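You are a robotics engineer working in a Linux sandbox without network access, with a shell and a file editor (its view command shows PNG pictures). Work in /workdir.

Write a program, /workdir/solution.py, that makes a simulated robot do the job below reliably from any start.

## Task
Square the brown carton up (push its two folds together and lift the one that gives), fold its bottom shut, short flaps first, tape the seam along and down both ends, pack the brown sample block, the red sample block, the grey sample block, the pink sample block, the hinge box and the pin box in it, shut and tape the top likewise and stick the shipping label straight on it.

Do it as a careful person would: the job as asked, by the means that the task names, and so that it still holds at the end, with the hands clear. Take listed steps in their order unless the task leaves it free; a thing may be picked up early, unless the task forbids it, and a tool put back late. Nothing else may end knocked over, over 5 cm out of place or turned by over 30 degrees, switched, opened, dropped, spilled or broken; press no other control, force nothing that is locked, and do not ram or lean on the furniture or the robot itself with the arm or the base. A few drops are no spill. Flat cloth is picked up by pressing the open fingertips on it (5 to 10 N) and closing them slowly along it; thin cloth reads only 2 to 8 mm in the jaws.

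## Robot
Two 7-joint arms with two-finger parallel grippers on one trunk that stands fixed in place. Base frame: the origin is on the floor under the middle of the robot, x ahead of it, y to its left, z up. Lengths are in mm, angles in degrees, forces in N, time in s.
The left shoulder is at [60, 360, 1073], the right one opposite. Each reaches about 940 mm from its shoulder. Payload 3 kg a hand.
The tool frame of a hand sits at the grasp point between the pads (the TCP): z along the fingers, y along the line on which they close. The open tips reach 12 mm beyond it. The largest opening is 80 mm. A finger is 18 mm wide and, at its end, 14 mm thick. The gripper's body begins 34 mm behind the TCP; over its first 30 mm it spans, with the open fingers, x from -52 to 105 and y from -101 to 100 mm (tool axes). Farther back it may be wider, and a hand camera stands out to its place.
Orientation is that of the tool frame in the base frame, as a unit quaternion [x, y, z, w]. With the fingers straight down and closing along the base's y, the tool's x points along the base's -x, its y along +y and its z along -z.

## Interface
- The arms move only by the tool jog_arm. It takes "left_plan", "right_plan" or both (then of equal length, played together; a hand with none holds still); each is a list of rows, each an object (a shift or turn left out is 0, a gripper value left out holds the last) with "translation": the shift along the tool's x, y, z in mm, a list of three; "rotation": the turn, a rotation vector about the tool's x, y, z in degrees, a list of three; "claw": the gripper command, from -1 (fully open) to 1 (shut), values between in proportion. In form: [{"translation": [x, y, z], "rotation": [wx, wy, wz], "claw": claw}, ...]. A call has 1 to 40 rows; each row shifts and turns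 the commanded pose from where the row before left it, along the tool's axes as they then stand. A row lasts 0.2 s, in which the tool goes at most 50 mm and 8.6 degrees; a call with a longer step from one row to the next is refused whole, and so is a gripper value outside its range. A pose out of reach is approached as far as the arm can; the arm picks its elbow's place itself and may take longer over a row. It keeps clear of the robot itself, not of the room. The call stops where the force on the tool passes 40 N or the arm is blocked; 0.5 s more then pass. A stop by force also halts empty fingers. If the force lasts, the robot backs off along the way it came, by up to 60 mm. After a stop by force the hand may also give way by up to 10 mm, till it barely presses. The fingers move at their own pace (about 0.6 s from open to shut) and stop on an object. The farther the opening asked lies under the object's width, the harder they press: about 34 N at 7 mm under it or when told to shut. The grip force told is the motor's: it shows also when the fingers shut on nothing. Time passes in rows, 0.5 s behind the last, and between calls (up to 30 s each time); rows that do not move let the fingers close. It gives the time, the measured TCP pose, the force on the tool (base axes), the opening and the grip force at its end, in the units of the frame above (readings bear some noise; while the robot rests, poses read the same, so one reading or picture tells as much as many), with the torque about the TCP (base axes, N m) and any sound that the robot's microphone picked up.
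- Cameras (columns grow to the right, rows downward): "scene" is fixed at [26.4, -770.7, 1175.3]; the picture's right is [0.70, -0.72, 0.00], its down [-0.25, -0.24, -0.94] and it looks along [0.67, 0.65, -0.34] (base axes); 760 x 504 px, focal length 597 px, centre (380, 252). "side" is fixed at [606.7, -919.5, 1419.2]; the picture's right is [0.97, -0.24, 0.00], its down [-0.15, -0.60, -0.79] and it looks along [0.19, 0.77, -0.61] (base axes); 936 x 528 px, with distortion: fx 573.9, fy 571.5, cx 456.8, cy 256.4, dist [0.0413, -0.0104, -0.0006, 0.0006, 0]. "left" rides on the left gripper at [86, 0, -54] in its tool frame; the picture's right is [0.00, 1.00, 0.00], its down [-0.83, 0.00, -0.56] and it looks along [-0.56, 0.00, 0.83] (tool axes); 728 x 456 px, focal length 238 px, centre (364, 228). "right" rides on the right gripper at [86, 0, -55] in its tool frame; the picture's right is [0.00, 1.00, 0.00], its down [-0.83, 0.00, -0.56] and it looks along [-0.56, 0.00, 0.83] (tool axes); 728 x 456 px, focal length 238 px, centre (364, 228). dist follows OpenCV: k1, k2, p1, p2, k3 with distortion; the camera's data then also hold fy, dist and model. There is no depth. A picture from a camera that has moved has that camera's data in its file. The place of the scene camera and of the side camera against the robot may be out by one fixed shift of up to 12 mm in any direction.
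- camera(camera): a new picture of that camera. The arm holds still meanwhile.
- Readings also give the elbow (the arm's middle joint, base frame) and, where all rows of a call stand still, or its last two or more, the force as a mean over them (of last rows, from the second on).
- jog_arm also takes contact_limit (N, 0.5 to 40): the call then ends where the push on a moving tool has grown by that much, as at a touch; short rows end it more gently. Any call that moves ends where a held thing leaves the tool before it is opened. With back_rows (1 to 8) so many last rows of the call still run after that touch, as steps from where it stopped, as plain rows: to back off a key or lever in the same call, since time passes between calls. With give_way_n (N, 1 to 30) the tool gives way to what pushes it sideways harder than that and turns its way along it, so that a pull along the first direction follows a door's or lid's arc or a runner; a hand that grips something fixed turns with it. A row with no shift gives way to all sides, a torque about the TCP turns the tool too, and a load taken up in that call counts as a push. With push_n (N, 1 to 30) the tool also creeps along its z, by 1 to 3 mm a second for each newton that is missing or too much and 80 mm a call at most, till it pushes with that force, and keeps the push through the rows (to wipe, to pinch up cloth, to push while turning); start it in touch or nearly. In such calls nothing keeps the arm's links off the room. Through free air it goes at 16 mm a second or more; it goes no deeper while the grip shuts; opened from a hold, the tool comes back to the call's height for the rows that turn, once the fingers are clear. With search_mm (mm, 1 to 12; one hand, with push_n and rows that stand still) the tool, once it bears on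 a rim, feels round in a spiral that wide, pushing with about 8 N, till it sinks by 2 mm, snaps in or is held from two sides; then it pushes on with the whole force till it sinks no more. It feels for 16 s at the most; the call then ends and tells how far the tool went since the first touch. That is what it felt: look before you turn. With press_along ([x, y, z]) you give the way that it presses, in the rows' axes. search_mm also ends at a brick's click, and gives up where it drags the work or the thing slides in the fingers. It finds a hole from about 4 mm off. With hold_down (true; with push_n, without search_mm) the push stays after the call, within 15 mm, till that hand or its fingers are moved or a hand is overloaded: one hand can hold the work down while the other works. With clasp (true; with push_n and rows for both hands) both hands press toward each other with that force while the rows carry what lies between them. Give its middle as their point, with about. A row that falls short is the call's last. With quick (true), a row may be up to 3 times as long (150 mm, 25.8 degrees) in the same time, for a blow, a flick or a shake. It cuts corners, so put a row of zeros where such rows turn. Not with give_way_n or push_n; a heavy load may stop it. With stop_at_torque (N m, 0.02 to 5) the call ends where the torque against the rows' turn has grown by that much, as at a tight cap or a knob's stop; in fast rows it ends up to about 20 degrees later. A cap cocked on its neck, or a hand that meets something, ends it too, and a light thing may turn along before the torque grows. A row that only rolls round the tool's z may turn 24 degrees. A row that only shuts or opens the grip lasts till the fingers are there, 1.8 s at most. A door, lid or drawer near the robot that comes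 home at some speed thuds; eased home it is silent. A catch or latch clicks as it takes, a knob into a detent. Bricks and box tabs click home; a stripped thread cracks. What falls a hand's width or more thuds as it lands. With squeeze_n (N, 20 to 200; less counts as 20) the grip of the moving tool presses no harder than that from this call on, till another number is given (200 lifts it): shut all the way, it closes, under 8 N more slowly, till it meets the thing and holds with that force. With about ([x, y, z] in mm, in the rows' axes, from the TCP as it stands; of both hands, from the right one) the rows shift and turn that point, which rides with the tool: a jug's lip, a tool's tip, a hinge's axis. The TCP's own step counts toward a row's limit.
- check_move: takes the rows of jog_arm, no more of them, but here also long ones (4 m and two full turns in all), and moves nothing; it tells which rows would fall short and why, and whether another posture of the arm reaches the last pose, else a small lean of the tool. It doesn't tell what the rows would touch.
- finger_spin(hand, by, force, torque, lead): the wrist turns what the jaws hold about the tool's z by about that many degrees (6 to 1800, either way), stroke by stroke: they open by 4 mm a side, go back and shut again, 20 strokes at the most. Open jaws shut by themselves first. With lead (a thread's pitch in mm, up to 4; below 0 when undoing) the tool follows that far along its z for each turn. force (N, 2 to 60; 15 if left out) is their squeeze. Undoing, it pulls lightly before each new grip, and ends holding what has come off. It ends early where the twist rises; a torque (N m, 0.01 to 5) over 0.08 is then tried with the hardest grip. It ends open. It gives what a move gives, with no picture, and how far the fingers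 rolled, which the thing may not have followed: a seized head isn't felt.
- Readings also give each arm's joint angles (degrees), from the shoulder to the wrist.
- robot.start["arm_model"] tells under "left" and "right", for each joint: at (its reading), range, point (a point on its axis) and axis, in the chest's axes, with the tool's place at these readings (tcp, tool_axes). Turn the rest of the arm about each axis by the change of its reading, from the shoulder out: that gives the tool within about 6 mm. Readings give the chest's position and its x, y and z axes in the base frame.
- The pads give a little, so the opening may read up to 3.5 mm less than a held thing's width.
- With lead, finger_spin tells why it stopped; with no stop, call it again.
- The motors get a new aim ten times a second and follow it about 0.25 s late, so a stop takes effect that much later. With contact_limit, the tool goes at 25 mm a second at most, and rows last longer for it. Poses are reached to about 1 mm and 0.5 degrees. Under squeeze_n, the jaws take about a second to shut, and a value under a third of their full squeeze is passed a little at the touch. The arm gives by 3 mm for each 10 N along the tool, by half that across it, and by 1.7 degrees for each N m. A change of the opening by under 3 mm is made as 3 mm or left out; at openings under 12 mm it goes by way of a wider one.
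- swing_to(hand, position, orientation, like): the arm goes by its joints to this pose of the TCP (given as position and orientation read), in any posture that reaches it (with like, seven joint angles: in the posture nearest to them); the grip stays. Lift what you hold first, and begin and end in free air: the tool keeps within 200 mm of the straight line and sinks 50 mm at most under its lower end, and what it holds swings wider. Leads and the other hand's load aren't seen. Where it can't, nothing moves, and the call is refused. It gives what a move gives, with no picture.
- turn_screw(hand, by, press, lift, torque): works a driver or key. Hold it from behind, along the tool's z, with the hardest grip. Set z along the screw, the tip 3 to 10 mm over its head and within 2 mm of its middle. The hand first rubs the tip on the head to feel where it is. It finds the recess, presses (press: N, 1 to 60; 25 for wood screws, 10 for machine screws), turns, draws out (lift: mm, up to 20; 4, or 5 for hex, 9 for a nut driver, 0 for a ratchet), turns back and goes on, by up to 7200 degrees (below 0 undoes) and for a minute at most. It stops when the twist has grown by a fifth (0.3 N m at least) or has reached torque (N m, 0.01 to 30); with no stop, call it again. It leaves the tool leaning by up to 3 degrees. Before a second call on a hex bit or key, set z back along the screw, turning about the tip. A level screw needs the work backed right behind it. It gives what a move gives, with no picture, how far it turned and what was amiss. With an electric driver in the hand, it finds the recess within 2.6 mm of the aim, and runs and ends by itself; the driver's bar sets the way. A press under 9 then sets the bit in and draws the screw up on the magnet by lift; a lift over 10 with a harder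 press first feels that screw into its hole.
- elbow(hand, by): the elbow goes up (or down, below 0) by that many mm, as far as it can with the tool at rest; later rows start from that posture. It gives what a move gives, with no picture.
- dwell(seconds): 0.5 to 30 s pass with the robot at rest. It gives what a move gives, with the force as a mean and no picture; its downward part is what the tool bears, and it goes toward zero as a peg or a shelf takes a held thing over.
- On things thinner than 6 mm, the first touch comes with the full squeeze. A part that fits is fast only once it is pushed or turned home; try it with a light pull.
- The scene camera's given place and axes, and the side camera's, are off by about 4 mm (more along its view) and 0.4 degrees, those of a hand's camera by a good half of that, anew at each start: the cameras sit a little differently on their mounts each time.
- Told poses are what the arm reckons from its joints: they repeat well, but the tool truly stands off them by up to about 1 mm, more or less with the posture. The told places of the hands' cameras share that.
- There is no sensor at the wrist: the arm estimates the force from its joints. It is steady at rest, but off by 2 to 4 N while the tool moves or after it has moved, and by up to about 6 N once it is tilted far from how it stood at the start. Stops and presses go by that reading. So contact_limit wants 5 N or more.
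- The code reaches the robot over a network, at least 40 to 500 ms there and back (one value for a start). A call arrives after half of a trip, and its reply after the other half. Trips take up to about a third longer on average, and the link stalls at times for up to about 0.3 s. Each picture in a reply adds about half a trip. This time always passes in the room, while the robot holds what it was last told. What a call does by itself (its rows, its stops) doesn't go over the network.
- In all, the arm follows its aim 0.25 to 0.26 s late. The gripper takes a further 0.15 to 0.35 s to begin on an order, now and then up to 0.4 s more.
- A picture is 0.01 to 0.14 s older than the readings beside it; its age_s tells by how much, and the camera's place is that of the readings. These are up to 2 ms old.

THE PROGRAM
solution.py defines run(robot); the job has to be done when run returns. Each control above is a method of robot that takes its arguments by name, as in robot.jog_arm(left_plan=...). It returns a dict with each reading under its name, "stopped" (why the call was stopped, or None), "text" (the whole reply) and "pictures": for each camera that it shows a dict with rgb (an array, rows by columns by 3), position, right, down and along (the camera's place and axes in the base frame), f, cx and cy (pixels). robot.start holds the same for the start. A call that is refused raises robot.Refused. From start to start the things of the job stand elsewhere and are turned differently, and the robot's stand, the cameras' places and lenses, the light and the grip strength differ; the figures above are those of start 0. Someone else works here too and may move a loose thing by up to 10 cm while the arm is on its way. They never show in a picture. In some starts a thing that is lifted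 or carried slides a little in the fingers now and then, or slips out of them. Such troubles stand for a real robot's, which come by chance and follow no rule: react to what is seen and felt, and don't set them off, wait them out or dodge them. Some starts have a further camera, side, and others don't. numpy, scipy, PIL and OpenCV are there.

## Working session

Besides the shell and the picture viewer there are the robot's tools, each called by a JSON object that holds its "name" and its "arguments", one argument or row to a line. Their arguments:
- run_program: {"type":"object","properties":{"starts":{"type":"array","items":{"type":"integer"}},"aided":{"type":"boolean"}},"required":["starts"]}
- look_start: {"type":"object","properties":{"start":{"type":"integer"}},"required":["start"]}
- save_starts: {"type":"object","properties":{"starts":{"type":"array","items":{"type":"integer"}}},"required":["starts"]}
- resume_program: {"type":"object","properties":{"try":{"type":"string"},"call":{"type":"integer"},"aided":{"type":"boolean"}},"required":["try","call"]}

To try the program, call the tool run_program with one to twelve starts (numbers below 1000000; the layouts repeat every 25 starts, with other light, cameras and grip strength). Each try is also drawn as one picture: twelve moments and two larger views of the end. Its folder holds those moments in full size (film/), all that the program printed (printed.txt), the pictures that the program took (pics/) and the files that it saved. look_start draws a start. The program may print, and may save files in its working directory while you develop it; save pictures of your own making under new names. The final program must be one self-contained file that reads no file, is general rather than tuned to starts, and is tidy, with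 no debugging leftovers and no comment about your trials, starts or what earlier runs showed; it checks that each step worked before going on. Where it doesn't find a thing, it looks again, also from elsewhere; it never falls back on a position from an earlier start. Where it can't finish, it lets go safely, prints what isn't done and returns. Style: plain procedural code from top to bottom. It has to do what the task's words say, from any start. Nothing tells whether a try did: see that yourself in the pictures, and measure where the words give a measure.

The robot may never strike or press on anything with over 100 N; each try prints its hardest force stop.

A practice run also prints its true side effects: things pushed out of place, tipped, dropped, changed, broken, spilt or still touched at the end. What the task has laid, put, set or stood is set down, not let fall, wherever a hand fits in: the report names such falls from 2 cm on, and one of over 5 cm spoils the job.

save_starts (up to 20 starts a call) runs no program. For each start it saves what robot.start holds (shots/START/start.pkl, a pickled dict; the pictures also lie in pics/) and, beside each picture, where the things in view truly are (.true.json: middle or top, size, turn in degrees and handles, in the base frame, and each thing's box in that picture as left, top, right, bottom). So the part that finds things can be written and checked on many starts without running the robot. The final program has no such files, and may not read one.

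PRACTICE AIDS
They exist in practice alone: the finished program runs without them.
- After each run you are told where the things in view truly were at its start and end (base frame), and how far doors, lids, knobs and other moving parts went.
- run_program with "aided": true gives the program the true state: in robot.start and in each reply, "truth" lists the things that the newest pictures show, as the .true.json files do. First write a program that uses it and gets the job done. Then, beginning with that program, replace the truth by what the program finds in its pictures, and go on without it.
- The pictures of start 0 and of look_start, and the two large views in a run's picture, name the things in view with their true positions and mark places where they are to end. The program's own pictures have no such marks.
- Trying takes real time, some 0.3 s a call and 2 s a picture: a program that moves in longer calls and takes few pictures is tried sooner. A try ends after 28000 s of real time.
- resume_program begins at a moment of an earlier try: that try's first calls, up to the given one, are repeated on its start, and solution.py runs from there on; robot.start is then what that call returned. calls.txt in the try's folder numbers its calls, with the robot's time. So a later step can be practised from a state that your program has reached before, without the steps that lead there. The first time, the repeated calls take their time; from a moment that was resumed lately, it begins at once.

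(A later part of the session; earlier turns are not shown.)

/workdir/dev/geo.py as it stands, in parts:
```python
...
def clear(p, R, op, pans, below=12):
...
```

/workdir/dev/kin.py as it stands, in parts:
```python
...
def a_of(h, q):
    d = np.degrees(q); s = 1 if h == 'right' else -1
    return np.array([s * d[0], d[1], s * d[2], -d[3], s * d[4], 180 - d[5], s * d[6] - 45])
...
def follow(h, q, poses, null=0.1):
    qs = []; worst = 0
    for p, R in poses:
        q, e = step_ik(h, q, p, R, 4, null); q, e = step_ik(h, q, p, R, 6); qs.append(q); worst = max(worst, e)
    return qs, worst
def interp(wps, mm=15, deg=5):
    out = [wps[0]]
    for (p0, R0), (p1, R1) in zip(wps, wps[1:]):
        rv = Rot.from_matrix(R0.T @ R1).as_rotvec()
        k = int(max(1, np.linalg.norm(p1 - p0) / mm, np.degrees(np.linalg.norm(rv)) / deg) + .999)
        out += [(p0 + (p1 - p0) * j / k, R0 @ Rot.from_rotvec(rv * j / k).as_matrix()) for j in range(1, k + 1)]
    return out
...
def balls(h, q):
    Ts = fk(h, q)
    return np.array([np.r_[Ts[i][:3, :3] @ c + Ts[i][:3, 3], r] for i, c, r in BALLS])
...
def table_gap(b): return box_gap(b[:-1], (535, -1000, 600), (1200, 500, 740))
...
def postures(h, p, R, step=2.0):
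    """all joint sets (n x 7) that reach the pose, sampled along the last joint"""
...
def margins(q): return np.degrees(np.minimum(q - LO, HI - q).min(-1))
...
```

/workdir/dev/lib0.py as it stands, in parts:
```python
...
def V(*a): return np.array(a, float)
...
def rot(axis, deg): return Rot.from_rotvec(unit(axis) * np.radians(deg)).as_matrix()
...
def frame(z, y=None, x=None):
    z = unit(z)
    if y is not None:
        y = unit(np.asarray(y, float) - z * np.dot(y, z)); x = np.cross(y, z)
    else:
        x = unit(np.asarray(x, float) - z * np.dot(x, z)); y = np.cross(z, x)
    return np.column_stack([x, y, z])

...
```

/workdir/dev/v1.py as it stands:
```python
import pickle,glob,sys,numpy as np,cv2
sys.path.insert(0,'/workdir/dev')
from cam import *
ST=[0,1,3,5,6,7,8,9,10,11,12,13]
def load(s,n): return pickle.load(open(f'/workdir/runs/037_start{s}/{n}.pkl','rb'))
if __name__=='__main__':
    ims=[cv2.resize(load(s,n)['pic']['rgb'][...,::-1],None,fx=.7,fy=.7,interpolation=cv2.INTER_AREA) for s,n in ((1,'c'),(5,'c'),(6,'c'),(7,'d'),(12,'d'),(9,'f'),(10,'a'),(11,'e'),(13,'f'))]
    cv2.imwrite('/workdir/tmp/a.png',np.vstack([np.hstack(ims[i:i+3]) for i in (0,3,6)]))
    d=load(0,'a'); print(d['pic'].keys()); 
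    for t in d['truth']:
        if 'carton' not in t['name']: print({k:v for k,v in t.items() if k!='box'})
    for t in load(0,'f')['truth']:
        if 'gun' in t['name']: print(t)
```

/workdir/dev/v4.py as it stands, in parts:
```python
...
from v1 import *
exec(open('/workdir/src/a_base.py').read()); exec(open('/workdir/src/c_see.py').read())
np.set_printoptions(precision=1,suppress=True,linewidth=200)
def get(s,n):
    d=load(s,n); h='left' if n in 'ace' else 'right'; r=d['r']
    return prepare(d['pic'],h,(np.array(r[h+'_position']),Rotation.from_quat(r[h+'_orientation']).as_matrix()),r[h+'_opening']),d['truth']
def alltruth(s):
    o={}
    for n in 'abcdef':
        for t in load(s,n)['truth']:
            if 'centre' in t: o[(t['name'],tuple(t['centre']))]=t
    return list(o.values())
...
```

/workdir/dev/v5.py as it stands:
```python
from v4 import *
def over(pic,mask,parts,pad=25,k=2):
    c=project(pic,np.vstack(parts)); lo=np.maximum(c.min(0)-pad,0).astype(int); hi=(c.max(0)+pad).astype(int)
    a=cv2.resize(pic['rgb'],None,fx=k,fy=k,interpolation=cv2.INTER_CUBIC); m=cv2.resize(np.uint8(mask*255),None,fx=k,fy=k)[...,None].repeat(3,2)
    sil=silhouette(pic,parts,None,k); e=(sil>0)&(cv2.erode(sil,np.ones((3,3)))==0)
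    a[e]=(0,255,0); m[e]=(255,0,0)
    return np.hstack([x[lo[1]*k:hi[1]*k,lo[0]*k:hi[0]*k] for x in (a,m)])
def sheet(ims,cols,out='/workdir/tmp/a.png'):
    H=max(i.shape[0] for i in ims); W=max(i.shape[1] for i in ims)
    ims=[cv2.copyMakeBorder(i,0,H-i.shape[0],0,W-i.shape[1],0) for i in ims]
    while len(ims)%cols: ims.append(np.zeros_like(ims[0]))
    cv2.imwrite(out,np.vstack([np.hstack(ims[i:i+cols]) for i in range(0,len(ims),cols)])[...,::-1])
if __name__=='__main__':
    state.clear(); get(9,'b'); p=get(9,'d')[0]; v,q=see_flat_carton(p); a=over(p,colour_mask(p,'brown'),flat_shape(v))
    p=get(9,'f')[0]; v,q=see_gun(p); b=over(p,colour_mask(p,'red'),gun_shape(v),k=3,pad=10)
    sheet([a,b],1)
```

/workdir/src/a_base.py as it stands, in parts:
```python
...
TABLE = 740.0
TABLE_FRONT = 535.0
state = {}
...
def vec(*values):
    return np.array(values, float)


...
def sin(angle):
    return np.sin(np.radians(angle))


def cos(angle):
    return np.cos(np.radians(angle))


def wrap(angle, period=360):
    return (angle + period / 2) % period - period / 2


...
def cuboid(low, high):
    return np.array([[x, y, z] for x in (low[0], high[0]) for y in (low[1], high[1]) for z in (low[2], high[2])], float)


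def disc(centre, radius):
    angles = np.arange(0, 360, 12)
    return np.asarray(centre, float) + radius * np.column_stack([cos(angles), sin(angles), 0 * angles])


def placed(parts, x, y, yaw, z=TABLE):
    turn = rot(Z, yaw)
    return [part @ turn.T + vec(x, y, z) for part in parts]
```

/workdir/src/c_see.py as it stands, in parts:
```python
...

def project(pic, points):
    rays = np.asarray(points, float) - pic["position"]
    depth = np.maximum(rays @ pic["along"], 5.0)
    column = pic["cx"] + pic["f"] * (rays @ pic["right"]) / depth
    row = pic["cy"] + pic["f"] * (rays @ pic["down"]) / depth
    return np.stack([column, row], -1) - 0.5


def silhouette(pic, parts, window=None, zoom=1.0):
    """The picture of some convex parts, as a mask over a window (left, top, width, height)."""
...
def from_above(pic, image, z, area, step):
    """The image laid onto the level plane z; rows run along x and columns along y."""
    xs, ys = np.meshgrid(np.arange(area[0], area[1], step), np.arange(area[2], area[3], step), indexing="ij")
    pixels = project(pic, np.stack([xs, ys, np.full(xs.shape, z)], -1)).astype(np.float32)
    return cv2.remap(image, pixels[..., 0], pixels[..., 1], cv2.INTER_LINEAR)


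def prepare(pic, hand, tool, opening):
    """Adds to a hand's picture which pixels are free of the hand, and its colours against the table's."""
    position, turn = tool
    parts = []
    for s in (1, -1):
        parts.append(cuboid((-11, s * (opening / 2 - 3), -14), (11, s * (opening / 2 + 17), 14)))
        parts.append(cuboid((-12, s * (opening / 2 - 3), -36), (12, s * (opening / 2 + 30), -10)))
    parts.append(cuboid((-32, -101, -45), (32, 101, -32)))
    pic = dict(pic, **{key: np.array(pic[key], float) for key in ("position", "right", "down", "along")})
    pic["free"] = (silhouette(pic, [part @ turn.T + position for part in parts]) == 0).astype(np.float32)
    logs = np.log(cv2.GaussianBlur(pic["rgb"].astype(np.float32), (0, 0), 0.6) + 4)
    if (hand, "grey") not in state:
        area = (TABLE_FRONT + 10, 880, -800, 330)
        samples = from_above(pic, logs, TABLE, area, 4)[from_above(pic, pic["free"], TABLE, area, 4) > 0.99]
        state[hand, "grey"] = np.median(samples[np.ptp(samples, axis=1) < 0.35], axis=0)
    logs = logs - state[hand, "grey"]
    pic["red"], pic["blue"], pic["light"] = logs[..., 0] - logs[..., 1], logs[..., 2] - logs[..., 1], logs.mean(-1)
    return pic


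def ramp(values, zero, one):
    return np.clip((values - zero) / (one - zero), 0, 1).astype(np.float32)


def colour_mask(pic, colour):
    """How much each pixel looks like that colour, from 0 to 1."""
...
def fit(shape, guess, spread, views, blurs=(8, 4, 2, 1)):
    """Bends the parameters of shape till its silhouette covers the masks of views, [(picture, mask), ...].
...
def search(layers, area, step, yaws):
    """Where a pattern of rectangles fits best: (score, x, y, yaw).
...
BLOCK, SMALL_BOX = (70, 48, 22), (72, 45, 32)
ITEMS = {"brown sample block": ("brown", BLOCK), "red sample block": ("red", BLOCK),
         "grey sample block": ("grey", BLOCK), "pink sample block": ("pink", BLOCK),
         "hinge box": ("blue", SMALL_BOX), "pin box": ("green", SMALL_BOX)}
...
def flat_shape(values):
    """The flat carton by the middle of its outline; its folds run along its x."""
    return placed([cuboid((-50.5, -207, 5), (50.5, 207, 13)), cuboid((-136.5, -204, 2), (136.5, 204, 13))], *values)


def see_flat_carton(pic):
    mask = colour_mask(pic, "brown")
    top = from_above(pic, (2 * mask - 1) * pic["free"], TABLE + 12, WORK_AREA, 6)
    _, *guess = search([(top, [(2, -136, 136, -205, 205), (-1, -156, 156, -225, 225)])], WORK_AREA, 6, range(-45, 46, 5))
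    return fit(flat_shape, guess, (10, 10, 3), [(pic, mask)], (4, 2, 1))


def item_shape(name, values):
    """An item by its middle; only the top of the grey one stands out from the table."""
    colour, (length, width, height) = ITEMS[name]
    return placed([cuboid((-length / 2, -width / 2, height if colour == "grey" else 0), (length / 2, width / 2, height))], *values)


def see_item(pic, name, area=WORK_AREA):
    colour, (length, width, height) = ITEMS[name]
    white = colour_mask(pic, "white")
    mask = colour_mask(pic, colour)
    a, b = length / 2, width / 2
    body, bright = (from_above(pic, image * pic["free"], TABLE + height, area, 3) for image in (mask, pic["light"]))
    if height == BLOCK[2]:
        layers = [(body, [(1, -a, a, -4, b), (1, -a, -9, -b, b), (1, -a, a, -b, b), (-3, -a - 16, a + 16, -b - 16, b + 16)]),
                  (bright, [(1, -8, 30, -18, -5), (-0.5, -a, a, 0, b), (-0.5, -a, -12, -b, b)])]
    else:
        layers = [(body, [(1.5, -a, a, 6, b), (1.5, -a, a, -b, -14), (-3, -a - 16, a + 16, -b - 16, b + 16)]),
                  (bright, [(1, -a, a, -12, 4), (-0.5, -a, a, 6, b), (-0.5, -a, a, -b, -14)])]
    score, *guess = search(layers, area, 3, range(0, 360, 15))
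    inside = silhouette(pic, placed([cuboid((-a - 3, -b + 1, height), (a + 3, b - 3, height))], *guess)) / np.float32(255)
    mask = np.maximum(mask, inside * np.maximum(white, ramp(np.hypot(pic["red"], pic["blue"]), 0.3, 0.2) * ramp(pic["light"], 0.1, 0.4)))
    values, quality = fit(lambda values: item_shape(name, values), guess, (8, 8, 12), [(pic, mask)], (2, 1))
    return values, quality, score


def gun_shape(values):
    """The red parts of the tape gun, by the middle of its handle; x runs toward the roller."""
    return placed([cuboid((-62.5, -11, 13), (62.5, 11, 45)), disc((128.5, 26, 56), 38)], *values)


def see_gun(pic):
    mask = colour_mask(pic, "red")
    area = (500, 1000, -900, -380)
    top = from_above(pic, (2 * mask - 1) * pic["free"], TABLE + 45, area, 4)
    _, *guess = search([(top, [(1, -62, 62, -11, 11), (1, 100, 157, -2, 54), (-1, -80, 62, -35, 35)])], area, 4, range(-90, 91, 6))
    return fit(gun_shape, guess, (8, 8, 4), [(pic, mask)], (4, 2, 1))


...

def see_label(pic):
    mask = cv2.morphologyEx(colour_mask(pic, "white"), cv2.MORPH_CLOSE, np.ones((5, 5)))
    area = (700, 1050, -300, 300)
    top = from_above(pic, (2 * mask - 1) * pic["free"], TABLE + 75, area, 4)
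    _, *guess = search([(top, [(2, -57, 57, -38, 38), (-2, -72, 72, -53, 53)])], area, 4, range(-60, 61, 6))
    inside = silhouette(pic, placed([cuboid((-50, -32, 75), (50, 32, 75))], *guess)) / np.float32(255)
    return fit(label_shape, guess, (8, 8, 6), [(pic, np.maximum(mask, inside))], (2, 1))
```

View /workdir/tmp/a.png

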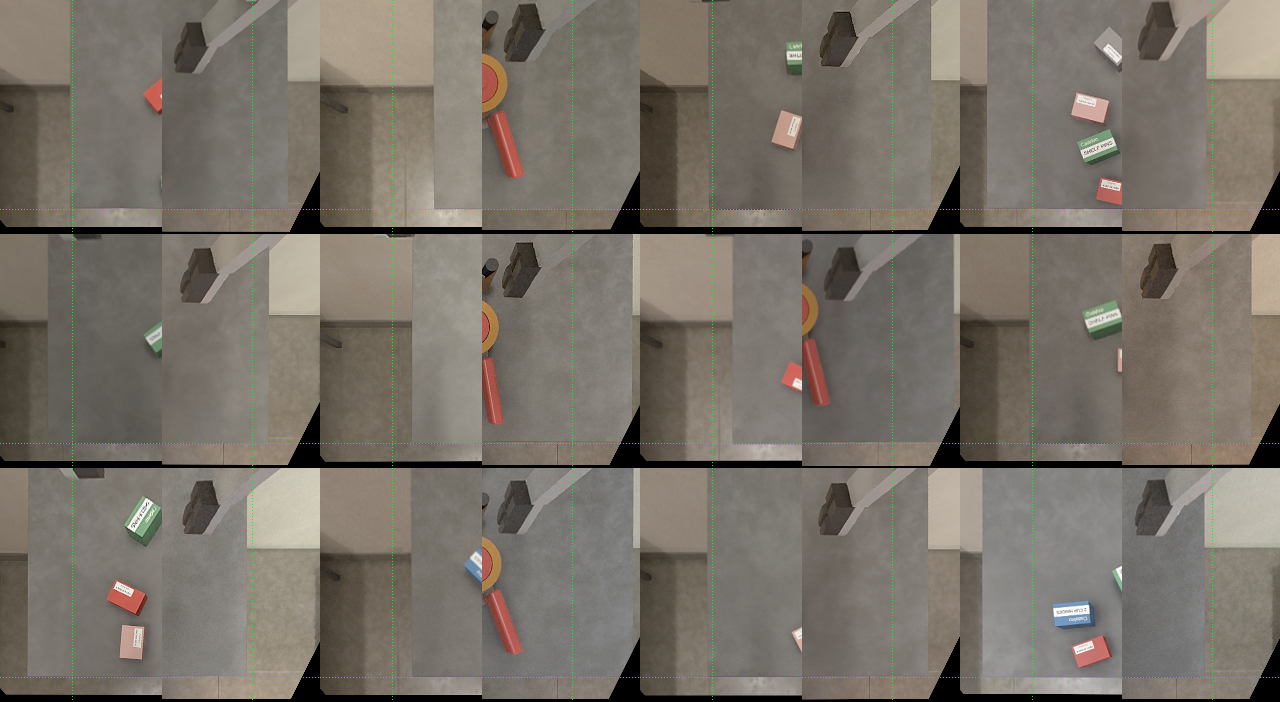

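```bash
cd /workdir
cat runs/*/printed.txt | grep -E "STOPPED|TEXT" | sed -E 's/[0-9]+(\.[0-9]+)?/N/g' | cut -c1-260 | sort | uniq -c | sort -rn | head -24; python3 -c "
import pickle
d=pickle.load(open('/workdir/runs/037_start0/a.pkl','rb'))['r']; print(list(d)); print(d['text'][:200])"; cat dev/mk.sh
```

```text
     26   TEXT left joints allow a turn about the tool's z of: [N, -N] / right joints allow a turn about the tool's z of: [N, -N]
     22   TEXT stops so far: N, the hardest at N N
     19   TEXT right hand out of reach, approached as far as the arm can: row N (row N: joint N at its end (N is at the shoulder); short by N mm and N degrees)
     16   TEXT heard: rip
      9   TEXT right joints allow a turn about the tool's z of: [N, -N]
      8   TEXT left hand out of reach, approached as far as the arm can: row N (row N: joint N at its end (N is at the shoulder); short by N mm and N degrees)
      8   STOPPED stopped in row N (right hand): the force on the tool passed its limit at N N (the readings are
      6   STOPPED stopped in row N (right hand): the held thing left the tool; the commanded pose is now the meas
      4   TEXT right hand out of reach, approached as far as the arm can: row N (row N: the arm is stretched; short by N mm and N degrees)
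      4   STOPPED stopped in row N (left hand): the force on the tool passed its limit at N N (the readings are 
      2   TEXT the left forearm leant on something, up to N N / stops so far: N, the hardest at N N
      2   TEXT right hand out of reach, approached as far as the arm can: row N (row N: the arm would meet the other arm; short by N mm and N degrees) / right joints allow a turn about the tool's z of: [N, -N]
      2   TEXT heard: rip, rip, rip
      2   TEXT heard: rip, rip
      2   STOPPED stopped in row N (right hand): the force on the tool passed its limit at N N (the readings are from after the stop); the commanded pose is now the measured one
      2   STOPPED stopped in row N (right hand): the force on the tool changed by as much as was asked; the commanded pose now lies on the row's line, as far along as the tool got
      1   TEXT left hand out of reach, approached as far as the arm can: row N (row N: joint N, N at its end (N is at the shoulder); short by N mm and N degrees) / the left forearm leant on something, up to N N / stops so far: N, the hardest at N N
      1   TEXT heard: snap / stops so far: N, the hardest at N N
      1   STOPPED stopped in row N (left hand): the force on the tool passed its limit at N N (the readings are
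['stopped', 'text', 'clock', 'left_position', 'left_orientation', 'left_ft_force', 'left_ft_torque', 'left_opening', 'left_grip_force', 'left_joint angles', 'left_elbow', 'right_position', 'right_orientation', 'right_ft_force', 'right_ft_torque', 'right_opening', 'right_grip_force', 'right_joint angles', 'right_elbow', 'chest position', 'chest axes', 'truth', 'arm_model', "left joints allow a turn about the tool's z of", "right joints allow a turn about the tool's z of"]
clock: 2.2
left_position: [646.1, 129.6, 1059.9]
left_orientation: [0.0, 1.0, 0.0, 0.0]
left_ft_force: [-0.2, 1.2, 0.7]
left_ft_torque: [-0.26, -0.09, -0.06]
left_opening: 80.1
left_grip_force: 0.0
le
#!/bin/bash
cd /workdir/dev; cat "$@" > /workdir/solution.py; python3 -m py_compile /workdir/solution.py && echo built
```

```bash
cd /workdir/dev && cat > v6.py <<'EOF'
from v5 import *
ims=[]
for s in (0,1,6,9,10,13):
    for ns in ('ace','bdf'):
        m=np.max([load(s,n)['pic']['rgb'] for n in ns],0)[270:370]
        m=np.hstack([m[:,205:295],m[:,435:525]])
        ims.append(cv2.resize((255*(m/255.)**.6).astype(np.uint8),None,fx=2.1,fy=2.1,interpolation=cv2.INTER_CUBIC))
sheet(ims,4)
EOF
python3 v6.py
```

```text
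(no output)
```

View /workdir/tmp/a.png

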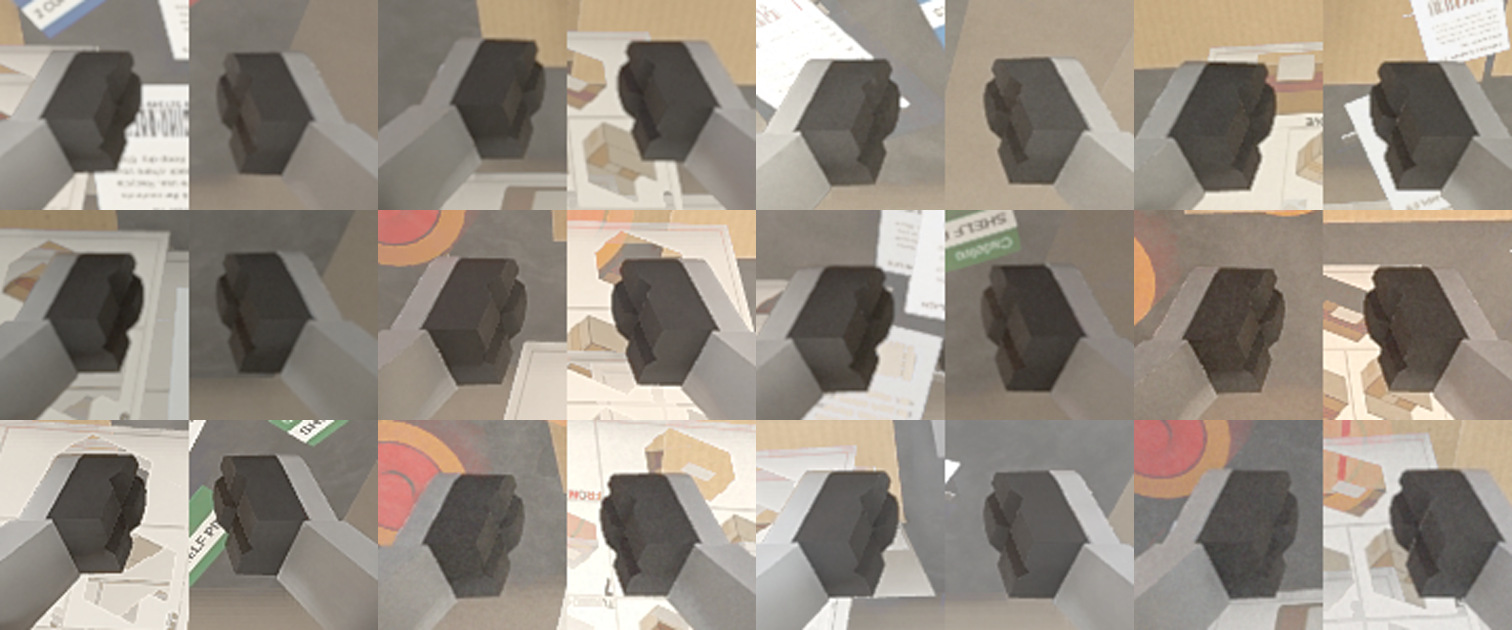

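```bash
cd /workdir/dev && cat > v7.py <<'EOF'
from v5 import *
def pads(tool,shift,d=(9,39,51,-12,11)):
    p,R=tool
    return [(cuboid((-d[0],s*d[1],d[3]),(d[0],s*d[2],d[4]))-shift)@R.T+p for s in (1,-1)]
def tool_of(s,n):
    r=load(s,n)['r']; h='left' if n in 'ace' else 'right'
    return np.array(r[h+'_position']),Rotation.from_quat(r[h+'_orientation']).as_matrix()
def dark(s,ns):
    P=[get(s,n)[0] for n in ns]; light=np.max([p['light'] for p in P],0); pic=dict(P[0],free=np.ones_like(P[0]['free'])); tool=tool_of(s,ns[0])
    lv=np.percentile(light[silhouette(pic,pads(tool,0*X))>0],35)
    return pic,ramp(light,lv+.5,lv+.2),tool
if __name__=='__main__':
    D=[];ims=[]
    for s in ST:
        state.clear()
        for ns in ('ace','bdf'):
            pic,m,tool=dark(s,ns)
            v,q=fit(lambda v:pads(tool,v),(0,0,0),(5,5,5),[(pic,m)],(8,4,2))
            w,q2=fit(lambda w:pads(tool,v,w),(9,39,51,-12,11),[3]*5,[(pic,m)],(2,1))
            D.append(np.r_[v,q,w,q2])
            if s in (0,9) : ims.append(over(pic,m,pads(tool,v),k=2,pad=12))
    D=np.array(D); np.set_printoptions(precision=2); print(D.mean(0)); print(D.std(0)); sheet(ims,1)
EOF
python3 v7.py
```

```text
[  3.56   0.    -9.48   0.44   8.59  41.61  51.07 -11.11   4.3    0.96]
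[1.34 2.26 1.96 0.01 0.36 0.18 0.23 0.17 0.16 0.01]
```

View /workdir/tmp/a.png

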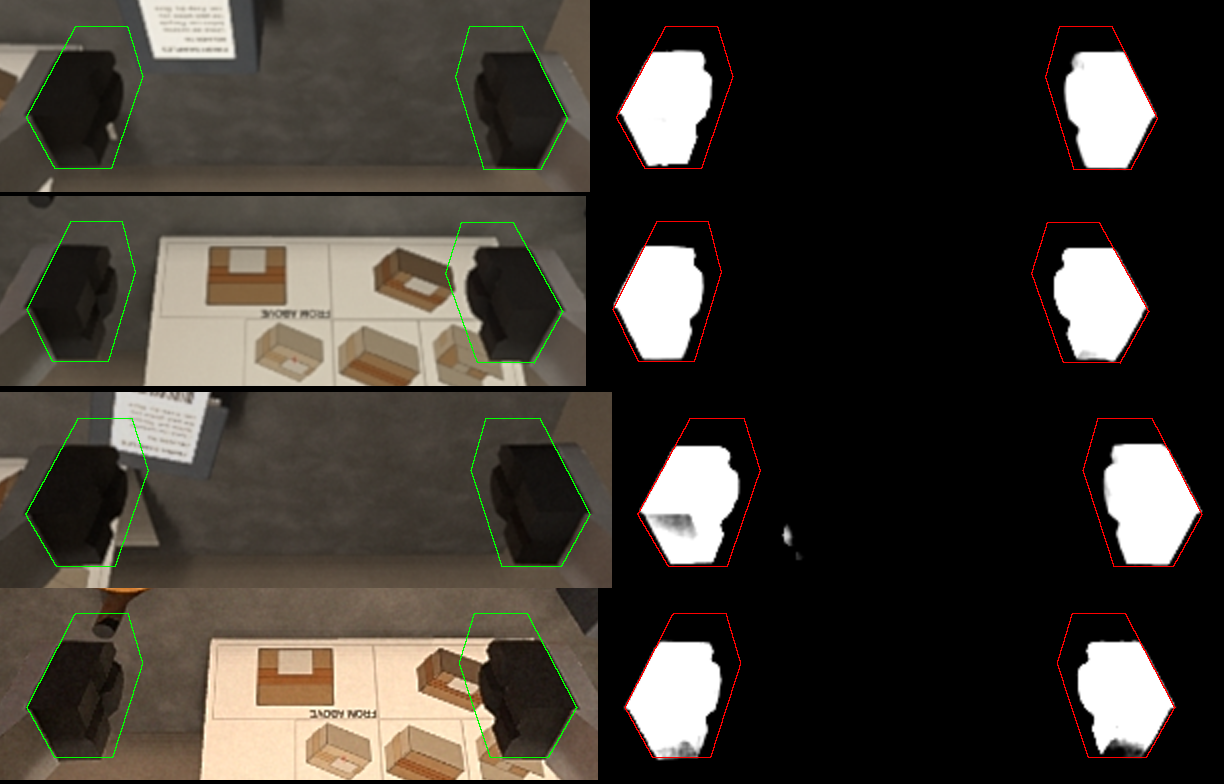

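```bash
cd /workdir/dev && cat > v8.py <<'EOF'
from v7 import *
np.set_printoptions(precision=2)
for s in (0,1):
    for n in 'acebdf':
        p,R=tool_of(s,n); pic=load(s,n)['pic']; print(s,n,p,pic['position'],R.T@(np.array(pic['position'])-p),np.round(R.T@pic['along'],4).tolist())
d=np.array([8.6,39.5,49.5,-9,8])
DK={}
for s in ST:
    state.clear()
    for ns in ('ace','bdf'): DK[s,ns]=dark(s,ns)
for it in range(3):
    V_={k:fit(lambda v:pads(t,v,d),(0,0,0),(5,5,5),[(pic,m)],(8,4,2))[0] for k,(pic,m,t) in DK.items()}
    mean=np.mean(list(V_.values()),0)
    W=np.array([fit(lambda w:pads(t,V_[k]-mean,w),d,[3]*5,[(pic,m)],(2,1))[0] for k,(pic,m,t) in DK.items()])
    d=W.mean(0); print(mean,np.std(list(V_.values()),0),d)
V_={k:fit(lambda v:pads(t,v,d),(0,0,0),(5,5,5),[(pic,m)],(8,4,2))[0] for k,(pic,m,t) in DK.items()}
print(np.mean(list(V_.values()),0))
pickle.dump(V_,open('/workdir/tmp/cal.pkl','wb'))
E={}
for s in ST:
    state.clear(); T=alltruth(s)
    for cal in (0,1):
        P={}
        for n in 'abcdef':
            P[n]=get(s,n)[0]; P[n]['position']=P[n]['position']+cal*tool_of(s,n)[1]@V_[s,'ace' if n in 'ace' else 'bdf']
        t=[t for t in T if t['name']=='brown carton'][0]; y=t['yaw']+90; c=vec(*t['centre'][:2],y)+vec(85*sin(y),-85*cos(y),0)
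        for n in 'bd': E.setdefault(('C',n,cal),[]).append(see_flat_carton(P[n])[0]-c)
        t=[t for t in T if 'gun' in t['name']][0]; c=vec(*t['handles'][0][:2],t['yaw'])
        for n in 'bf': E.setdefault(('G',n,cal),[]).append(see_gun(P[n])[0]-c)
        t=[t for t in T if 'shipping' in t['name']][0]; c=vec(*t['centre'][:2],t['yaw']+90)
        E.setdefault(('L','a',cal),[]).append(see_label(P['a'])[0]-c)
for k in sorted(E): print(k,np.mean(E[k],0),np.std(E[k],0))
EOF
python3 v8.py
```

```text
0 a [ 646.1  129.6 1059.9] [ 560.3  129.5 1113.9] [ 85.8  -0.1 -54. ] [-0.5611, -0.0021, 0.8277]
0 c [700.  129.8 980.4] [ 634.8  130.  1058.5] [ 86.09   0.18 -54.21] [-0.5598, -0.0026, 0.8286]
0 e [740.2  51.4 950.4] [ 654.5   51.2 1004.3] [ 85.91  -0.09 -53.56] [-0.5622, -0.0022, 0.8271]
0 b [ 619.6 -400.8 1100.1] [ 533.9 -401.3 1154.1] [ 85.7   -0.05 -54.  ] [-0.5628, -0.0036, 0.8266]
0 d [ 699.  -300.8 1030.4] [ 634.6 -301.5 1108.6] [ 85.47  -0.72 -54.39] [-0.562, -0.0028, 0.8271]
0 f [ 700.  -598.8  980.9] [ 632.1 -599.8 1054.9] [ 84.8   -0.87 -53.82] [-0.5606, -0.0015, 0.8281]
1 a [ 645.9  130.8 1060.8] [ 559.8  130.7 1114.4] [ 86.21  -0.38 -53.43] [-0.5638, 0.0024, 0.826]
1 c [699.9 129.9 980.1] [ 635.   130.3 1057.8] [ 85.68  -0.02 -53.92] [-0.5618, 0.0019, 0.8272]
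1 e [739.3  49.3 950.6] [ 653.3   49.8 1004.4] [ 85.89   0.5  -53.97] [-0.5629, -0.0003, 0.8265]
1 b [ 620.  -399.7 1100.5] [ 535.  -400.6 1153.8] [ 85.   -0.6 -53.3] [-0.5639, 0.0002, 0.8258]
1 d [ 700.5 -299.1 1029.9] [ 636.1 -300.1 1108.1] [ 85.47  -0.98 -54.38] [-0.5635, 0.0018, 0.8261]
1 f [ 700.2 -599.9  979.9] [ 632.  -600.9 1055.3] [ 85.33  -0.56 -55.28] [-0.5645, -0.0013, 0.8254]
[ 0.82  0.01 -5.07] [1.23 2.24 1.94] [ 8.25 39.95 49.03 -3.71 11.07]
[-0.01  0.01 -0.  ] [1.24 2.22 1.94] [ 8.2  39.94 49.04 -3.73 11.09]
[-0.02  0.01  0.  ] [1.25 2.22 1.93] [ 8.24 39.94 49.03 -3.71 11.07]
[-0.01  0.01 -0.  ]
('C', 'b', 0) [ 1.77 -0.6  -0.17] [2.11 3.33 0.31]
('C', 'b', 1) [ 1.35 -1.86 -0.17] [0.94 1.87 0.3 ]
('C', 'd', 0) [ 1.62 -0.15 -0.38] [1.77 2.93 0.32]
('C', 'd', 1) [ 1.18 -1.37 -0.39] [0.83 1.45 0.3 ]
('G', 'b', 0) [4.14 3.58 0.73] [1.98 2.48 0.3 ]
('G', 'b', 1) [3.56 2.33 0.76] [1.25 1.65 0.25]
('G', 'f', 0) [3.19 2.29 0.53] [1.84 2.28 0.32]
('G', 'f', 1) [2.63 0.88 0.53] [0.85 1.05 0.34]
('L', 'a', 0) [-0.1  -1.18 -0.25] [2.71 2.02 0.47]
('L', 'a', 1) [0.43 0.46 0.1 ] [1.52 1.18 0.93]
```

```bash
cd /workdir && python3 - <<'EOF'
s=open('src/c_see.py').read()
a=s.index('def prepare('); b=s.index('def ramp(')
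s=s[:a]+'''def prepare(pic, hand, opening):
    """Adds to a hand's picture which pixels are free of the hand, and its colours against the table's."""
    pic = dict(pic, **{key: np.array(pic[key], float) for key in MOUNT})
    turn = np.column_stack([pic[key] for key in AXES]) @ np.array([MOUNT[key] for key in AXES])
    pic["position"] += turn @ state.get((hand, "mount error"), np.zeros(3))
    parts = [cuboid((-32, -101, -45), (32, 101, -32))]
    for s in (1, -1):
        parts.append(cuboid((-11, s * (opening / 2 - 3), -14), (11, s * (opening / 2 + 17), 14)))
        parts.append(cuboid((-12, s * (opening / 2 - 3), -36), (12, s * (opening / 2 + 30), -10)))
    pic["free"] = (silhouette(dict(pic, **MOUNT), parts) == 0).astype(np.float32)
    logs = np.log(cv2.GaussianBlur(pic["rgb"].astype(np.float32), (0, 0), 0.6) + 4)
    if (hand, "grey") not in state:
        area = (TABLE_FRONT + 10, 880, -800, 300)
        samples = from_above(pic, logs, TABLE, area, 4)[from_above(pic, pic["free"], TABLE, area, 4) > 0.99]
        state[hand, "grey"] = np.median(samples[np.ptp(samples, axis=1) < 0.35], axis=0)
    logs = logs - state[hand, "grey"]
    pic["red"], pic["blue"], pic["light"] = logs[..., 0] - logs[..., 1], logs[..., 2] - logs[..., 1], logs.mean(-1)
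    return pic


def mount_error(pics):
    """How far a camera sits off its mount, from where the black pads of the open fingers show in its pictures."""
    def pads(shift):
        return [cuboid((-8.2, s * 39.9, -3.7), (8.2, s * 49.0, 11.1)) - shift for s in (1, -1)]

    light = np.max([pic["light"] for pic in pics], axis=0)
    pic = dict(pics[0], free=np.ones_like(light), **MOUNT)
    black = np.percentile(light[silhouette(pic, pads(0)) > 0], 40)
    shift, quality = fit(pads, (0, 0, 0), (5, 5, 5), [(pic, ramp(light, black + 0.5, black + 0.2))], (8, 4, 2))
    return shift if quality > 0.6 else np.zeros(3)


'''+s[b:]
s=s.replace('''seeing

def project''','''seeing

AXES = ("right", "down", "along")
MOUNT = {"position": vec(85.6, 0, -54), "right": Y, "down": vec(-0.827, 0, -0.562), "along": vec(-0.562, 0, 0.827)}


def project''')
open('src/c_see.py','w').write(s)
s=open('dev/v4.py').read()
a=s.index('    return prepare('); b=s.index('def alltruth')
s=s[:a]+'''    return prepare(d['pic'],h,r[h+'_opening']),d['truth']
def getcal(s):
    state.clear()
    for h,ns in (('left','ace'),('right','bdf')): state[h,'mount error']=mount_error([get(s,n)[0] for n in ns])
    return {n:get(s,n)[0] for n in 'abcdef'}
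'''+s[b:s.index("if __name__")]
open('dev/v4.py','w').write(s)
EOF
cd dev; cat > v9.py <<'EOF'
from v5 import *
np.set_printoptions(precision=2)
CD=[];GD=[];E={}
for s in ST:
    P=getcal(s); T=alltruth(s)
    t=[t for t in T if t['name']=='brown carton'][0]; y=t['yaw']+90; c=vec(*t['centre'][:2],y)+vec(85*sin(y),-85*cos(y),0)
    def sh(d): return placed([cuboid((-50.5,d[0],9),(50.5,d[1],11)),cuboid((d[2],d[3],9),(d[4],d[5],11)),cuboid((d[6],30,2),(d[7],d[5],9))],*c)
    CD.append(fit(sh,(-206,206,-137,-203,137,203,-135,135),[4]*8,[(P['d'],colour_mask(P['d'],'brown'))],(2,1))[0])
    t=[t for t in T if 'gun' in t['name']][0]; g=vec(*t['handles'][0][:2],t['yaw'])
    def sh(d): return placed([cuboid((d[0],d[1],15),(d[2],d[3],43)),disc((d[4],d[5],d[6]),d[7])],*g)
    GD.append(fit(sh,(-62,-10,66,10,128.5,26,56,37),[4]*8,[(P[n],colour_mask(P[n],'red')) for n in 'bdf'],(2,1))[0])
    its=[t for t in T if 'block' in t['name'] or ' box' in t['name']]
    for n in 'ac':
        t0=time.time(); o=f'{s:2d}{n}'
        for name in ITEMS:
            v,q,sc=see_item(P[n],name,(510,950,-220,440)); t=min(its,key=lambda t:np.hypot(*(v[:2]-t['centre'][:2])))
            e=np.r_[v[:2]-t['centre'][:2],wrap(v[2]-t['yaw'],180)]; E.setdefault((name,n),[]).append(np.r_[e,q,sc])
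            if np.abs(e).max()>5: print(s,n,name,e,round(q,2),round(sc,2),t['centre'])
print(time.time()-t0)
print(np.median(CD,0),np.std(CD,0)); print(np.median(GD,0),np.std(GD,0))
for k in E: print(k,np.median(E[k],0),np.std(E[k],0)[:3],np.min(E[k],0)[3:])
EOF
python3 v9.py
```

```text
0 a brown sample block [125.18  -6.55 -19.57] 0.26 2.11 [752.0, 51.0, 751.0]
0 a pink sample block [122.04  -6.72 -20.07] 0.28 2.13 [752.0, 51.0, 751.0]
0 c pink sample block [117.5   -4.91 -23.61] 0.19 2.14 [752.0, 51.0, 751.0]
3 a brown sample block [106.48 -18.65  60.17] 0.26 2.28 [763.0, 37.0, 756.0]
3 a red sample block [113.74 -11.37  57.32] 0.25 2.23 [763.0, 37.0, 756.0]
3 a pink sample block [109.41  -9.95  58.67] 0.26 2.3 [763.0, 37.0, 756.0]
3 c brown sample block [ 98.24 -48.09 -77.7 ] 0.58 2.34 [763.0, 37.0, 756.0]
3 c red sample block [ 99.86 -50.   -77.55] 0.59 2.28 [763.0, 37.0, 756.0]
3 c grey sample block [110.88 -33.59  71.66] 0.57 2.21 [763.0, 37.0, 756.0]
3 c pink sample block [ 96.52 -46.19  89.94] 0.48 2.46 [763.0, 37.0, 756.0]
5 a pink sample block [  36.17 -153.91   29.89] 0.22 1.91 [877.0, 221.0, 751.0]
5 c brown sample block [  19.48 -154.38   36.74] 0.18 1.99 [877.0, 221.0, 751.0]
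6 a brown sample block [ 92.08   4.21 -66.74] 0.18 1.98 [776.0, 91.0, 756.0]
6 a pink sample block [ 93.99   1.37 -62.45] 0.18 1.99 [776.0, 91.0, 756.0]
6 c brown sample block [96.19 11.97 69.94] 0.25 2.22 [776.0, 91.0, 756.0]
6 c pink sample block [88.07  3.97 89.84] 0.2 2.65 [776.0, 91.0, 756.0]
7 a pink sample block [116.67  40.22  66.61] 0.28 1.86 [761.0, -55.0, 756.0]
8 a pink sample block [110.45  10.53 -28.09] 0.25 1.97 [798.0, -74.0, 756.0]
9 a brown sample block [167.94  14.53  39.24] 0.23 2.15 [741.0, 5.0, 751.0]
9 a red sample block [167.94  14.53  39.24] 0.23 2.15 [741.0, 5.0, 751.0]
9 a pink sample block [164.51  14.53  40.72] 0.23 2.27 [741.0, 5.0, 751.0]
9 c red sample block [149.41 -20.11  68.82] 0.67 2.21 [741.0, 5.0, 751.0]
9 c grey sample block [166.99 -10.41  37.65] 0.67 2.14 [741.0, 5.0, 751.0]
9 c pink sample block [148.05 -16.95  61.79] 0.58 2.31 [741.0, 5.0, 751.0]
10 c pink sample block [ 74.9  -14.11 -23.79] 0.31 2.08 [751.0, 130.0, 756.0]
11 a pink sample block [  49.63 -129.     61.54] 0.23 2.13 [876.0, 83.0, 751.0]
12 a brown sample block [124.23  51.7   75.85] 0.23 2.16 [765.0, -39.0, 756.0]
12 a pink sample block [113.96  51.68  75.94] 0.26 2.34 [765.0, -39.0, 756.0]
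1.044173240661621
[-205.32  203.33 -135.29 -201.29  135.27  199.96 -135.    135.  ] [12.    1.52  0.69  1.45  1.31  1.46  1.9   0.  ]
[-58.17 -10.09  71.77  12.17 130.61  27.1   52.9   36.14] [1.09 1.25 1.26 0.97 1.23 0.9  1.38 0.47]
('brown sample block', 'a') [ 2.21 -0.13  0.32  0.84  2.14] [62.48 16.17 35.44] [0.18 1.97]
('red sample block', 'a') [ 1.79 -0.06  0.06  0.96  2.3 ] [53.24  5.43 18.38] [0.23 1.87]
('grey sample block', 'a') [ 0.57 -0.04  0.19  1.    2.16] [0.87 1.16 0.61] [1.   1.95]
('pink sample block', 'a') [101.7    0.29  15.08   0.26   1.98] [54.03 59.41 41.79] [0.18 1.77]
('hinge box', 'a') [ 1.91 -0.39 -0.03  0.99  2.23] [0.91 1.34 0.5 ] [0.9  1.94]
('pin box', 'a') [ 1.46 -0.03 -0.03  1.    2.21] [0.92 1.15 0.7 ] [0.99 1.9 ]
('brown sample block', 'c') [ 0.92 -0.1   0.11  0.98  2.22] [35.7  44.13 31.9 ] [0.18 1.99]
('red sample block', 'c') [ 0.9  -0.21 -0.    0.97  2.32] [47.32 14.53 29.92] [0.59 2.07]
('grey sample block', 'c') [0.25 0.17 0.24 1.   2.14] [53.09  9.79 21.5 ] [0.57 1.74]
('pink sample block', 'c') [ 1.33 -0.89  0.61  0.86  1.98] [54.24 13.42 38.52] [0.19 1.73]
('hinge box', 'c') [ 1.16 -0.1  -0.08  1.    2.39] [0.83 0.82 0.49] [0.91 1.46]
('pin box', 'c') [ 0.48  0.26 -0.21  1.    2.27] [0.76 0.89 0.42] [0.99 1.41]
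```

```bash
cd /workdir && python3 - <<'EOF'
s=open('src/c_see.py').read()
s=s.replace("[cuboid((-50.5, -207, 5), (50.5, 207, 13)), cuboid((-136.5, -204, 2), (136.5, 204, 13))]","[cuboid((-50.5, -204.5, 9), (50.5, 204.5, 11)), cuboid((-135.5, -201, 9), (135.5, 201, 11))]")
s=s.replace("[cuboid((-62.5, -11, 13), (62.5, 11, 45)), disc((128.5, 26, 56), 38)]","[cuboid((-59, -10, 15), (71, 12, 43)), disc((130, 27, 53), 36)]")
a=s.index('def see_item('); b=s.index('def gun_shape')
s=s[:a]+'''def see_item(pic, name, area):
    """Finds an item by its colour and its white sticker."""
    colour, (length, width, height) = ITEMS[name]
    a, b = length / 2, width / 2
    pic = dict(pic, free=pic["free"] * (silhouette(pic, feeder_shape(state["label"])) == 0))
    mask = colour_mask(pic, colour)
    body, bright = (from_above(pic, image * pic["free"], TABLE + height, area, 3) for image in (mask, ramp(pic["light"], 0, 2)))
    around = (-3, -a - 16, a + 16, -b - 16, b + 16)
    if height == BLOCK[2]:
        layers = [(body, [(1, -a, a, -4, b), (1, -a, -9, -b, b), (1, -a, a, -b, b), around]),
                  (bright, [(1, -8, 30, -18, -5), (-0.5, -a, a, 0, b), (-0.5, -a, -12, -b, b)])]
    else:
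        layers = [(body, [(1.5, -a, a, 6, b), (1.5, -a, a, -b, -14), around]),
                  (bright, [(1, -a, a, -12, 4), (-0.5, -a, a, 6, b), (-0.5, -a, a, -b, -14)])]
    score, *guess = search(layers, area, 3, range(0, 360, 15))
    top = silhouette(pic, placed([cuboid((-a - 3, -b + 1, height), (a + 3, b - 3, height))], *guess)) / np.float32(255)
    sticker = top * ramp(np.hypot(pic["red"], pic["blue"]), 0.3, 0.2) * ramp(pic["light"], 0.1, 0.4)
    values, quality = fit(lambda values: item_shape(name, values), guess, (8, 8, 12), [(pic, np.maximum(mask, sticker))], (2, 1))
    return values, quality if score > 1.2 else 0, score


'''+s[b:]
s=s.replace('''def see_label(''','''def feeder_shape(values):
    """The feeder under the label at values, and the label's free end."""
    return placed([cuboid((-35, -62, 0), (87, 62, 77)), cuboid((-60, -41, 70), (0, 41, 77))], *values)


def see_label(''')
open('src/c_see.py','w').write(s)
s=open('dev/v9.py').read()
a=s.index("    t=[t for t in T if t['name']=='brown"); b=s.index("    its=")
s=s[:a]+"    state['label']=see_label(P['a'])[0]\n"+s[b:]
s=s.replace("print(np.median(CD,0),np.std(CD,0)); print(np.median(GD,0),np.std(GD,0))\n","")
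open('dev/v9.py','w').write(s)
EOF
cd dev; python3 v9.py
```

```text
1.014946460723877
('brown sample block', 'a') [ 0.97 -0.08  0.37  0.99  1.75] [1.09 1.26 0.72] [0.85 1.23]
('red sample block', 'a') [ 1.09 -0.27 -0.09  0.97  1.89] [1.07 1.15 0.33] [0.9  1.57]
('grey sample block', 'a') [ 0.57 -0.03  0.19  1.    1.87] [0.87 1.16 0.62] [1.   1.79]
('pink sample block', 'a') [ 0.55 -0.23  0.49  1.    1.62] [1.11 1.21 1.13] [0.85 1.21]
('hinge box', 'a') [ 1.89 -0.44 -0.03  0.99  1.84] [0.9  1.32 0.61] [0.9  1.59]
('pin box', 'a') [ 1.46 -0.03 -0.03  1.    1.83] [0.93 1.14 0.67] [0.99 1.63]
('brown sample block', 'c') [0.56 0.42 0.09 0.99 1.82] [0.9  1.04 0.58] [0.82 1.56]
('red sample block', 'c') [ 0.75 -0.13  0.02  0.99  1.89] [0.56 0.85 0.33] [0.9  1.67]
('grey sample block', 'c') [0.24 0.17 0.23 1.   1.84] [0.74 1.11 0.51] [0.64 1.46]
('pink sample block', 'c') [ 0.04 -0.3   0.19  1.    1.69] [0.7  0.81 0.79] [0.92 1.47]
('hinge box', 'c') [ 1.11 -0.1  -0.15  1.    1.94] [0.82 0.92 0.54] [0.96 1.23]
('pin box', 'c') [ 0.47  0.27 -0.21  1.    1.91] [0.76 0.89 0.44] [0.   1.18]
```

```bash
cd /workdir
cd dev && cat > t6.py <<'EOF'
from lib0 import *
from kin import *
from geo import parts
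def show_path(h,wps,top=2):
    P=interp(wps); q=postures(h,*P[0]); q=q[np.argsort(-margins(q))]; seeds=[]
    for a in q:
        if all(np.abs(a-b).max()>.6 for b in seeds): seeds.append(a)
    res=[]
    for a in seeds[:10]:
        qs,e=follow(h,a,P,0.0); res.append((e>1,-min(map(margin,qs)),min(table_gap(balls(h,x)) for x in qs),qs))
    res=[r for r in res if r[2]>5] or res
    res.sort(key=lambda r:r[:2])
    if not res: print(h,'none')
    for bad,m,t,qs in res[:top]: print('  ',h,'BAD' if bad else '',f'm{-m:.0f} tab{t:.0f}',np.round(a_of(h,qs[0])).astype(int).tolist(),'->',np.round(a_of(h,qs[-1])).astype(int).tolist())
def low(wps,op):
    C=np.array([[x,y,z] for lo,hi in parts(op).values() for x in (lo[0],hi[0]) for y in (lo[1],hi[1]) for z in (lo[2],hi[2])])
    return min((C@R.T+p)[:,2].min() for p,R in interp(wps))
if __name__=='__main__':
  for az in (25,35):
    F=lambda t: rot(Y,t)@rot(Z,az)@frame(X,x=Y)
    for e in (V(535,-320,867),V(560,-400,867)):
        print('stand',az,e); show_path('right',[(e+V(-40,-20,30),F(20)),(e,F(15)),(V(620,-335,1040),F(40)),(V(680,-280,1075),F(70)),(V(720,-220,1040),F(90)),(V(720,-220,1008),F(90))],1)
  for al in (65,75):
    for b0,b1 in ((90,0),(70,-20)):
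      print('tumble',al,b0,b1)
      for h,s in (('left',1),('right',-1)):
        R=lambda b: rot(Y,-b)@frame(V(0,-s*np.sin(np.radians(al)),-np.cos(np.radians(al))),x=Z)
        y=-240+s*135
        w=[(V(660,y,885),R(b0)),(V(660,y,920),R((b0+b1)/2)),(V(680,y,820),R(b1))]
        show_path(h,w,1); print('   low',round(low(w,40)))
EOF
python3 t6.py
```

```text
stand 25 [ 535. -320.  867.]
   right  m12 tab74 [128, -2, -136, 162, 140, 58, -71] -> [150, -31, -137, 98, 5, 55, 95]
stand 25 [ 560. -400.  867.]
   right  m19 tab58 [-49, 7, 27, 155, 125, 57, -67] -> [-24, 29, 36, 98, 10, 55, 92]
stand 35 [ 535. -320.  867.]
   right  m15 tab69 [-66, 7, 52, 159, 124, 60, -67] -> [-35, 33, 47, 99, 14, 54, 88]
stand 35 [ 560. -400.  867.]
   right  m24 tab53 [-100, 35, 74, 150, 102, 36, -69] -> [-37, 35, 50, 99, 11, 53, 90]
tumble 65 90 0
   left  m38 tab42 [-6, 57, 44, 97, 124, 42, -87] -> [6, 61, 33, 82, 66, 36, 53]
   low 784
   right  m48 tab42 [-56, 48, 39, 115, 75, 67, -61] -> [-35, 51, 22, 95, 47, 70, 43]
   low 784
tumble 65 70 -20
   left  m36 tab48 [-3, 54, 43, 96, 122, 33, -63] -> [8, 63, 28, 76, 61, 48, 77]
   low 772
   right  m46 tab49 [-38, 37, 20, 115, 81, 72, -41] -> [-23, 53, 8, 85, 50, 85, 61]
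   low 772
tumble 75 90 0
   left  m39 tab24 [9, 50, 24, 96, 117, 55, -69] -> [12, 60, 20, 80, 86, 51, 42]
   low 779
   right  m46 tab38 [-29, 43, 7, 106, 80, 90, -59] -> [-19, 53, 0, 89, 66, 89, 35]
   low 779
tumble 75 70 -20
   left  m36 tab26 [7, 50, 27, 95, 112, 48, -47] -> [11, 63, 21, 77, 79, 55, 66]
   low 765
   right  m42 tab39 [-16, 41, -6, 107, 84, 92, -39] -> [-11, 57, -11, 83, 69, 99, 55]
   low 765
```

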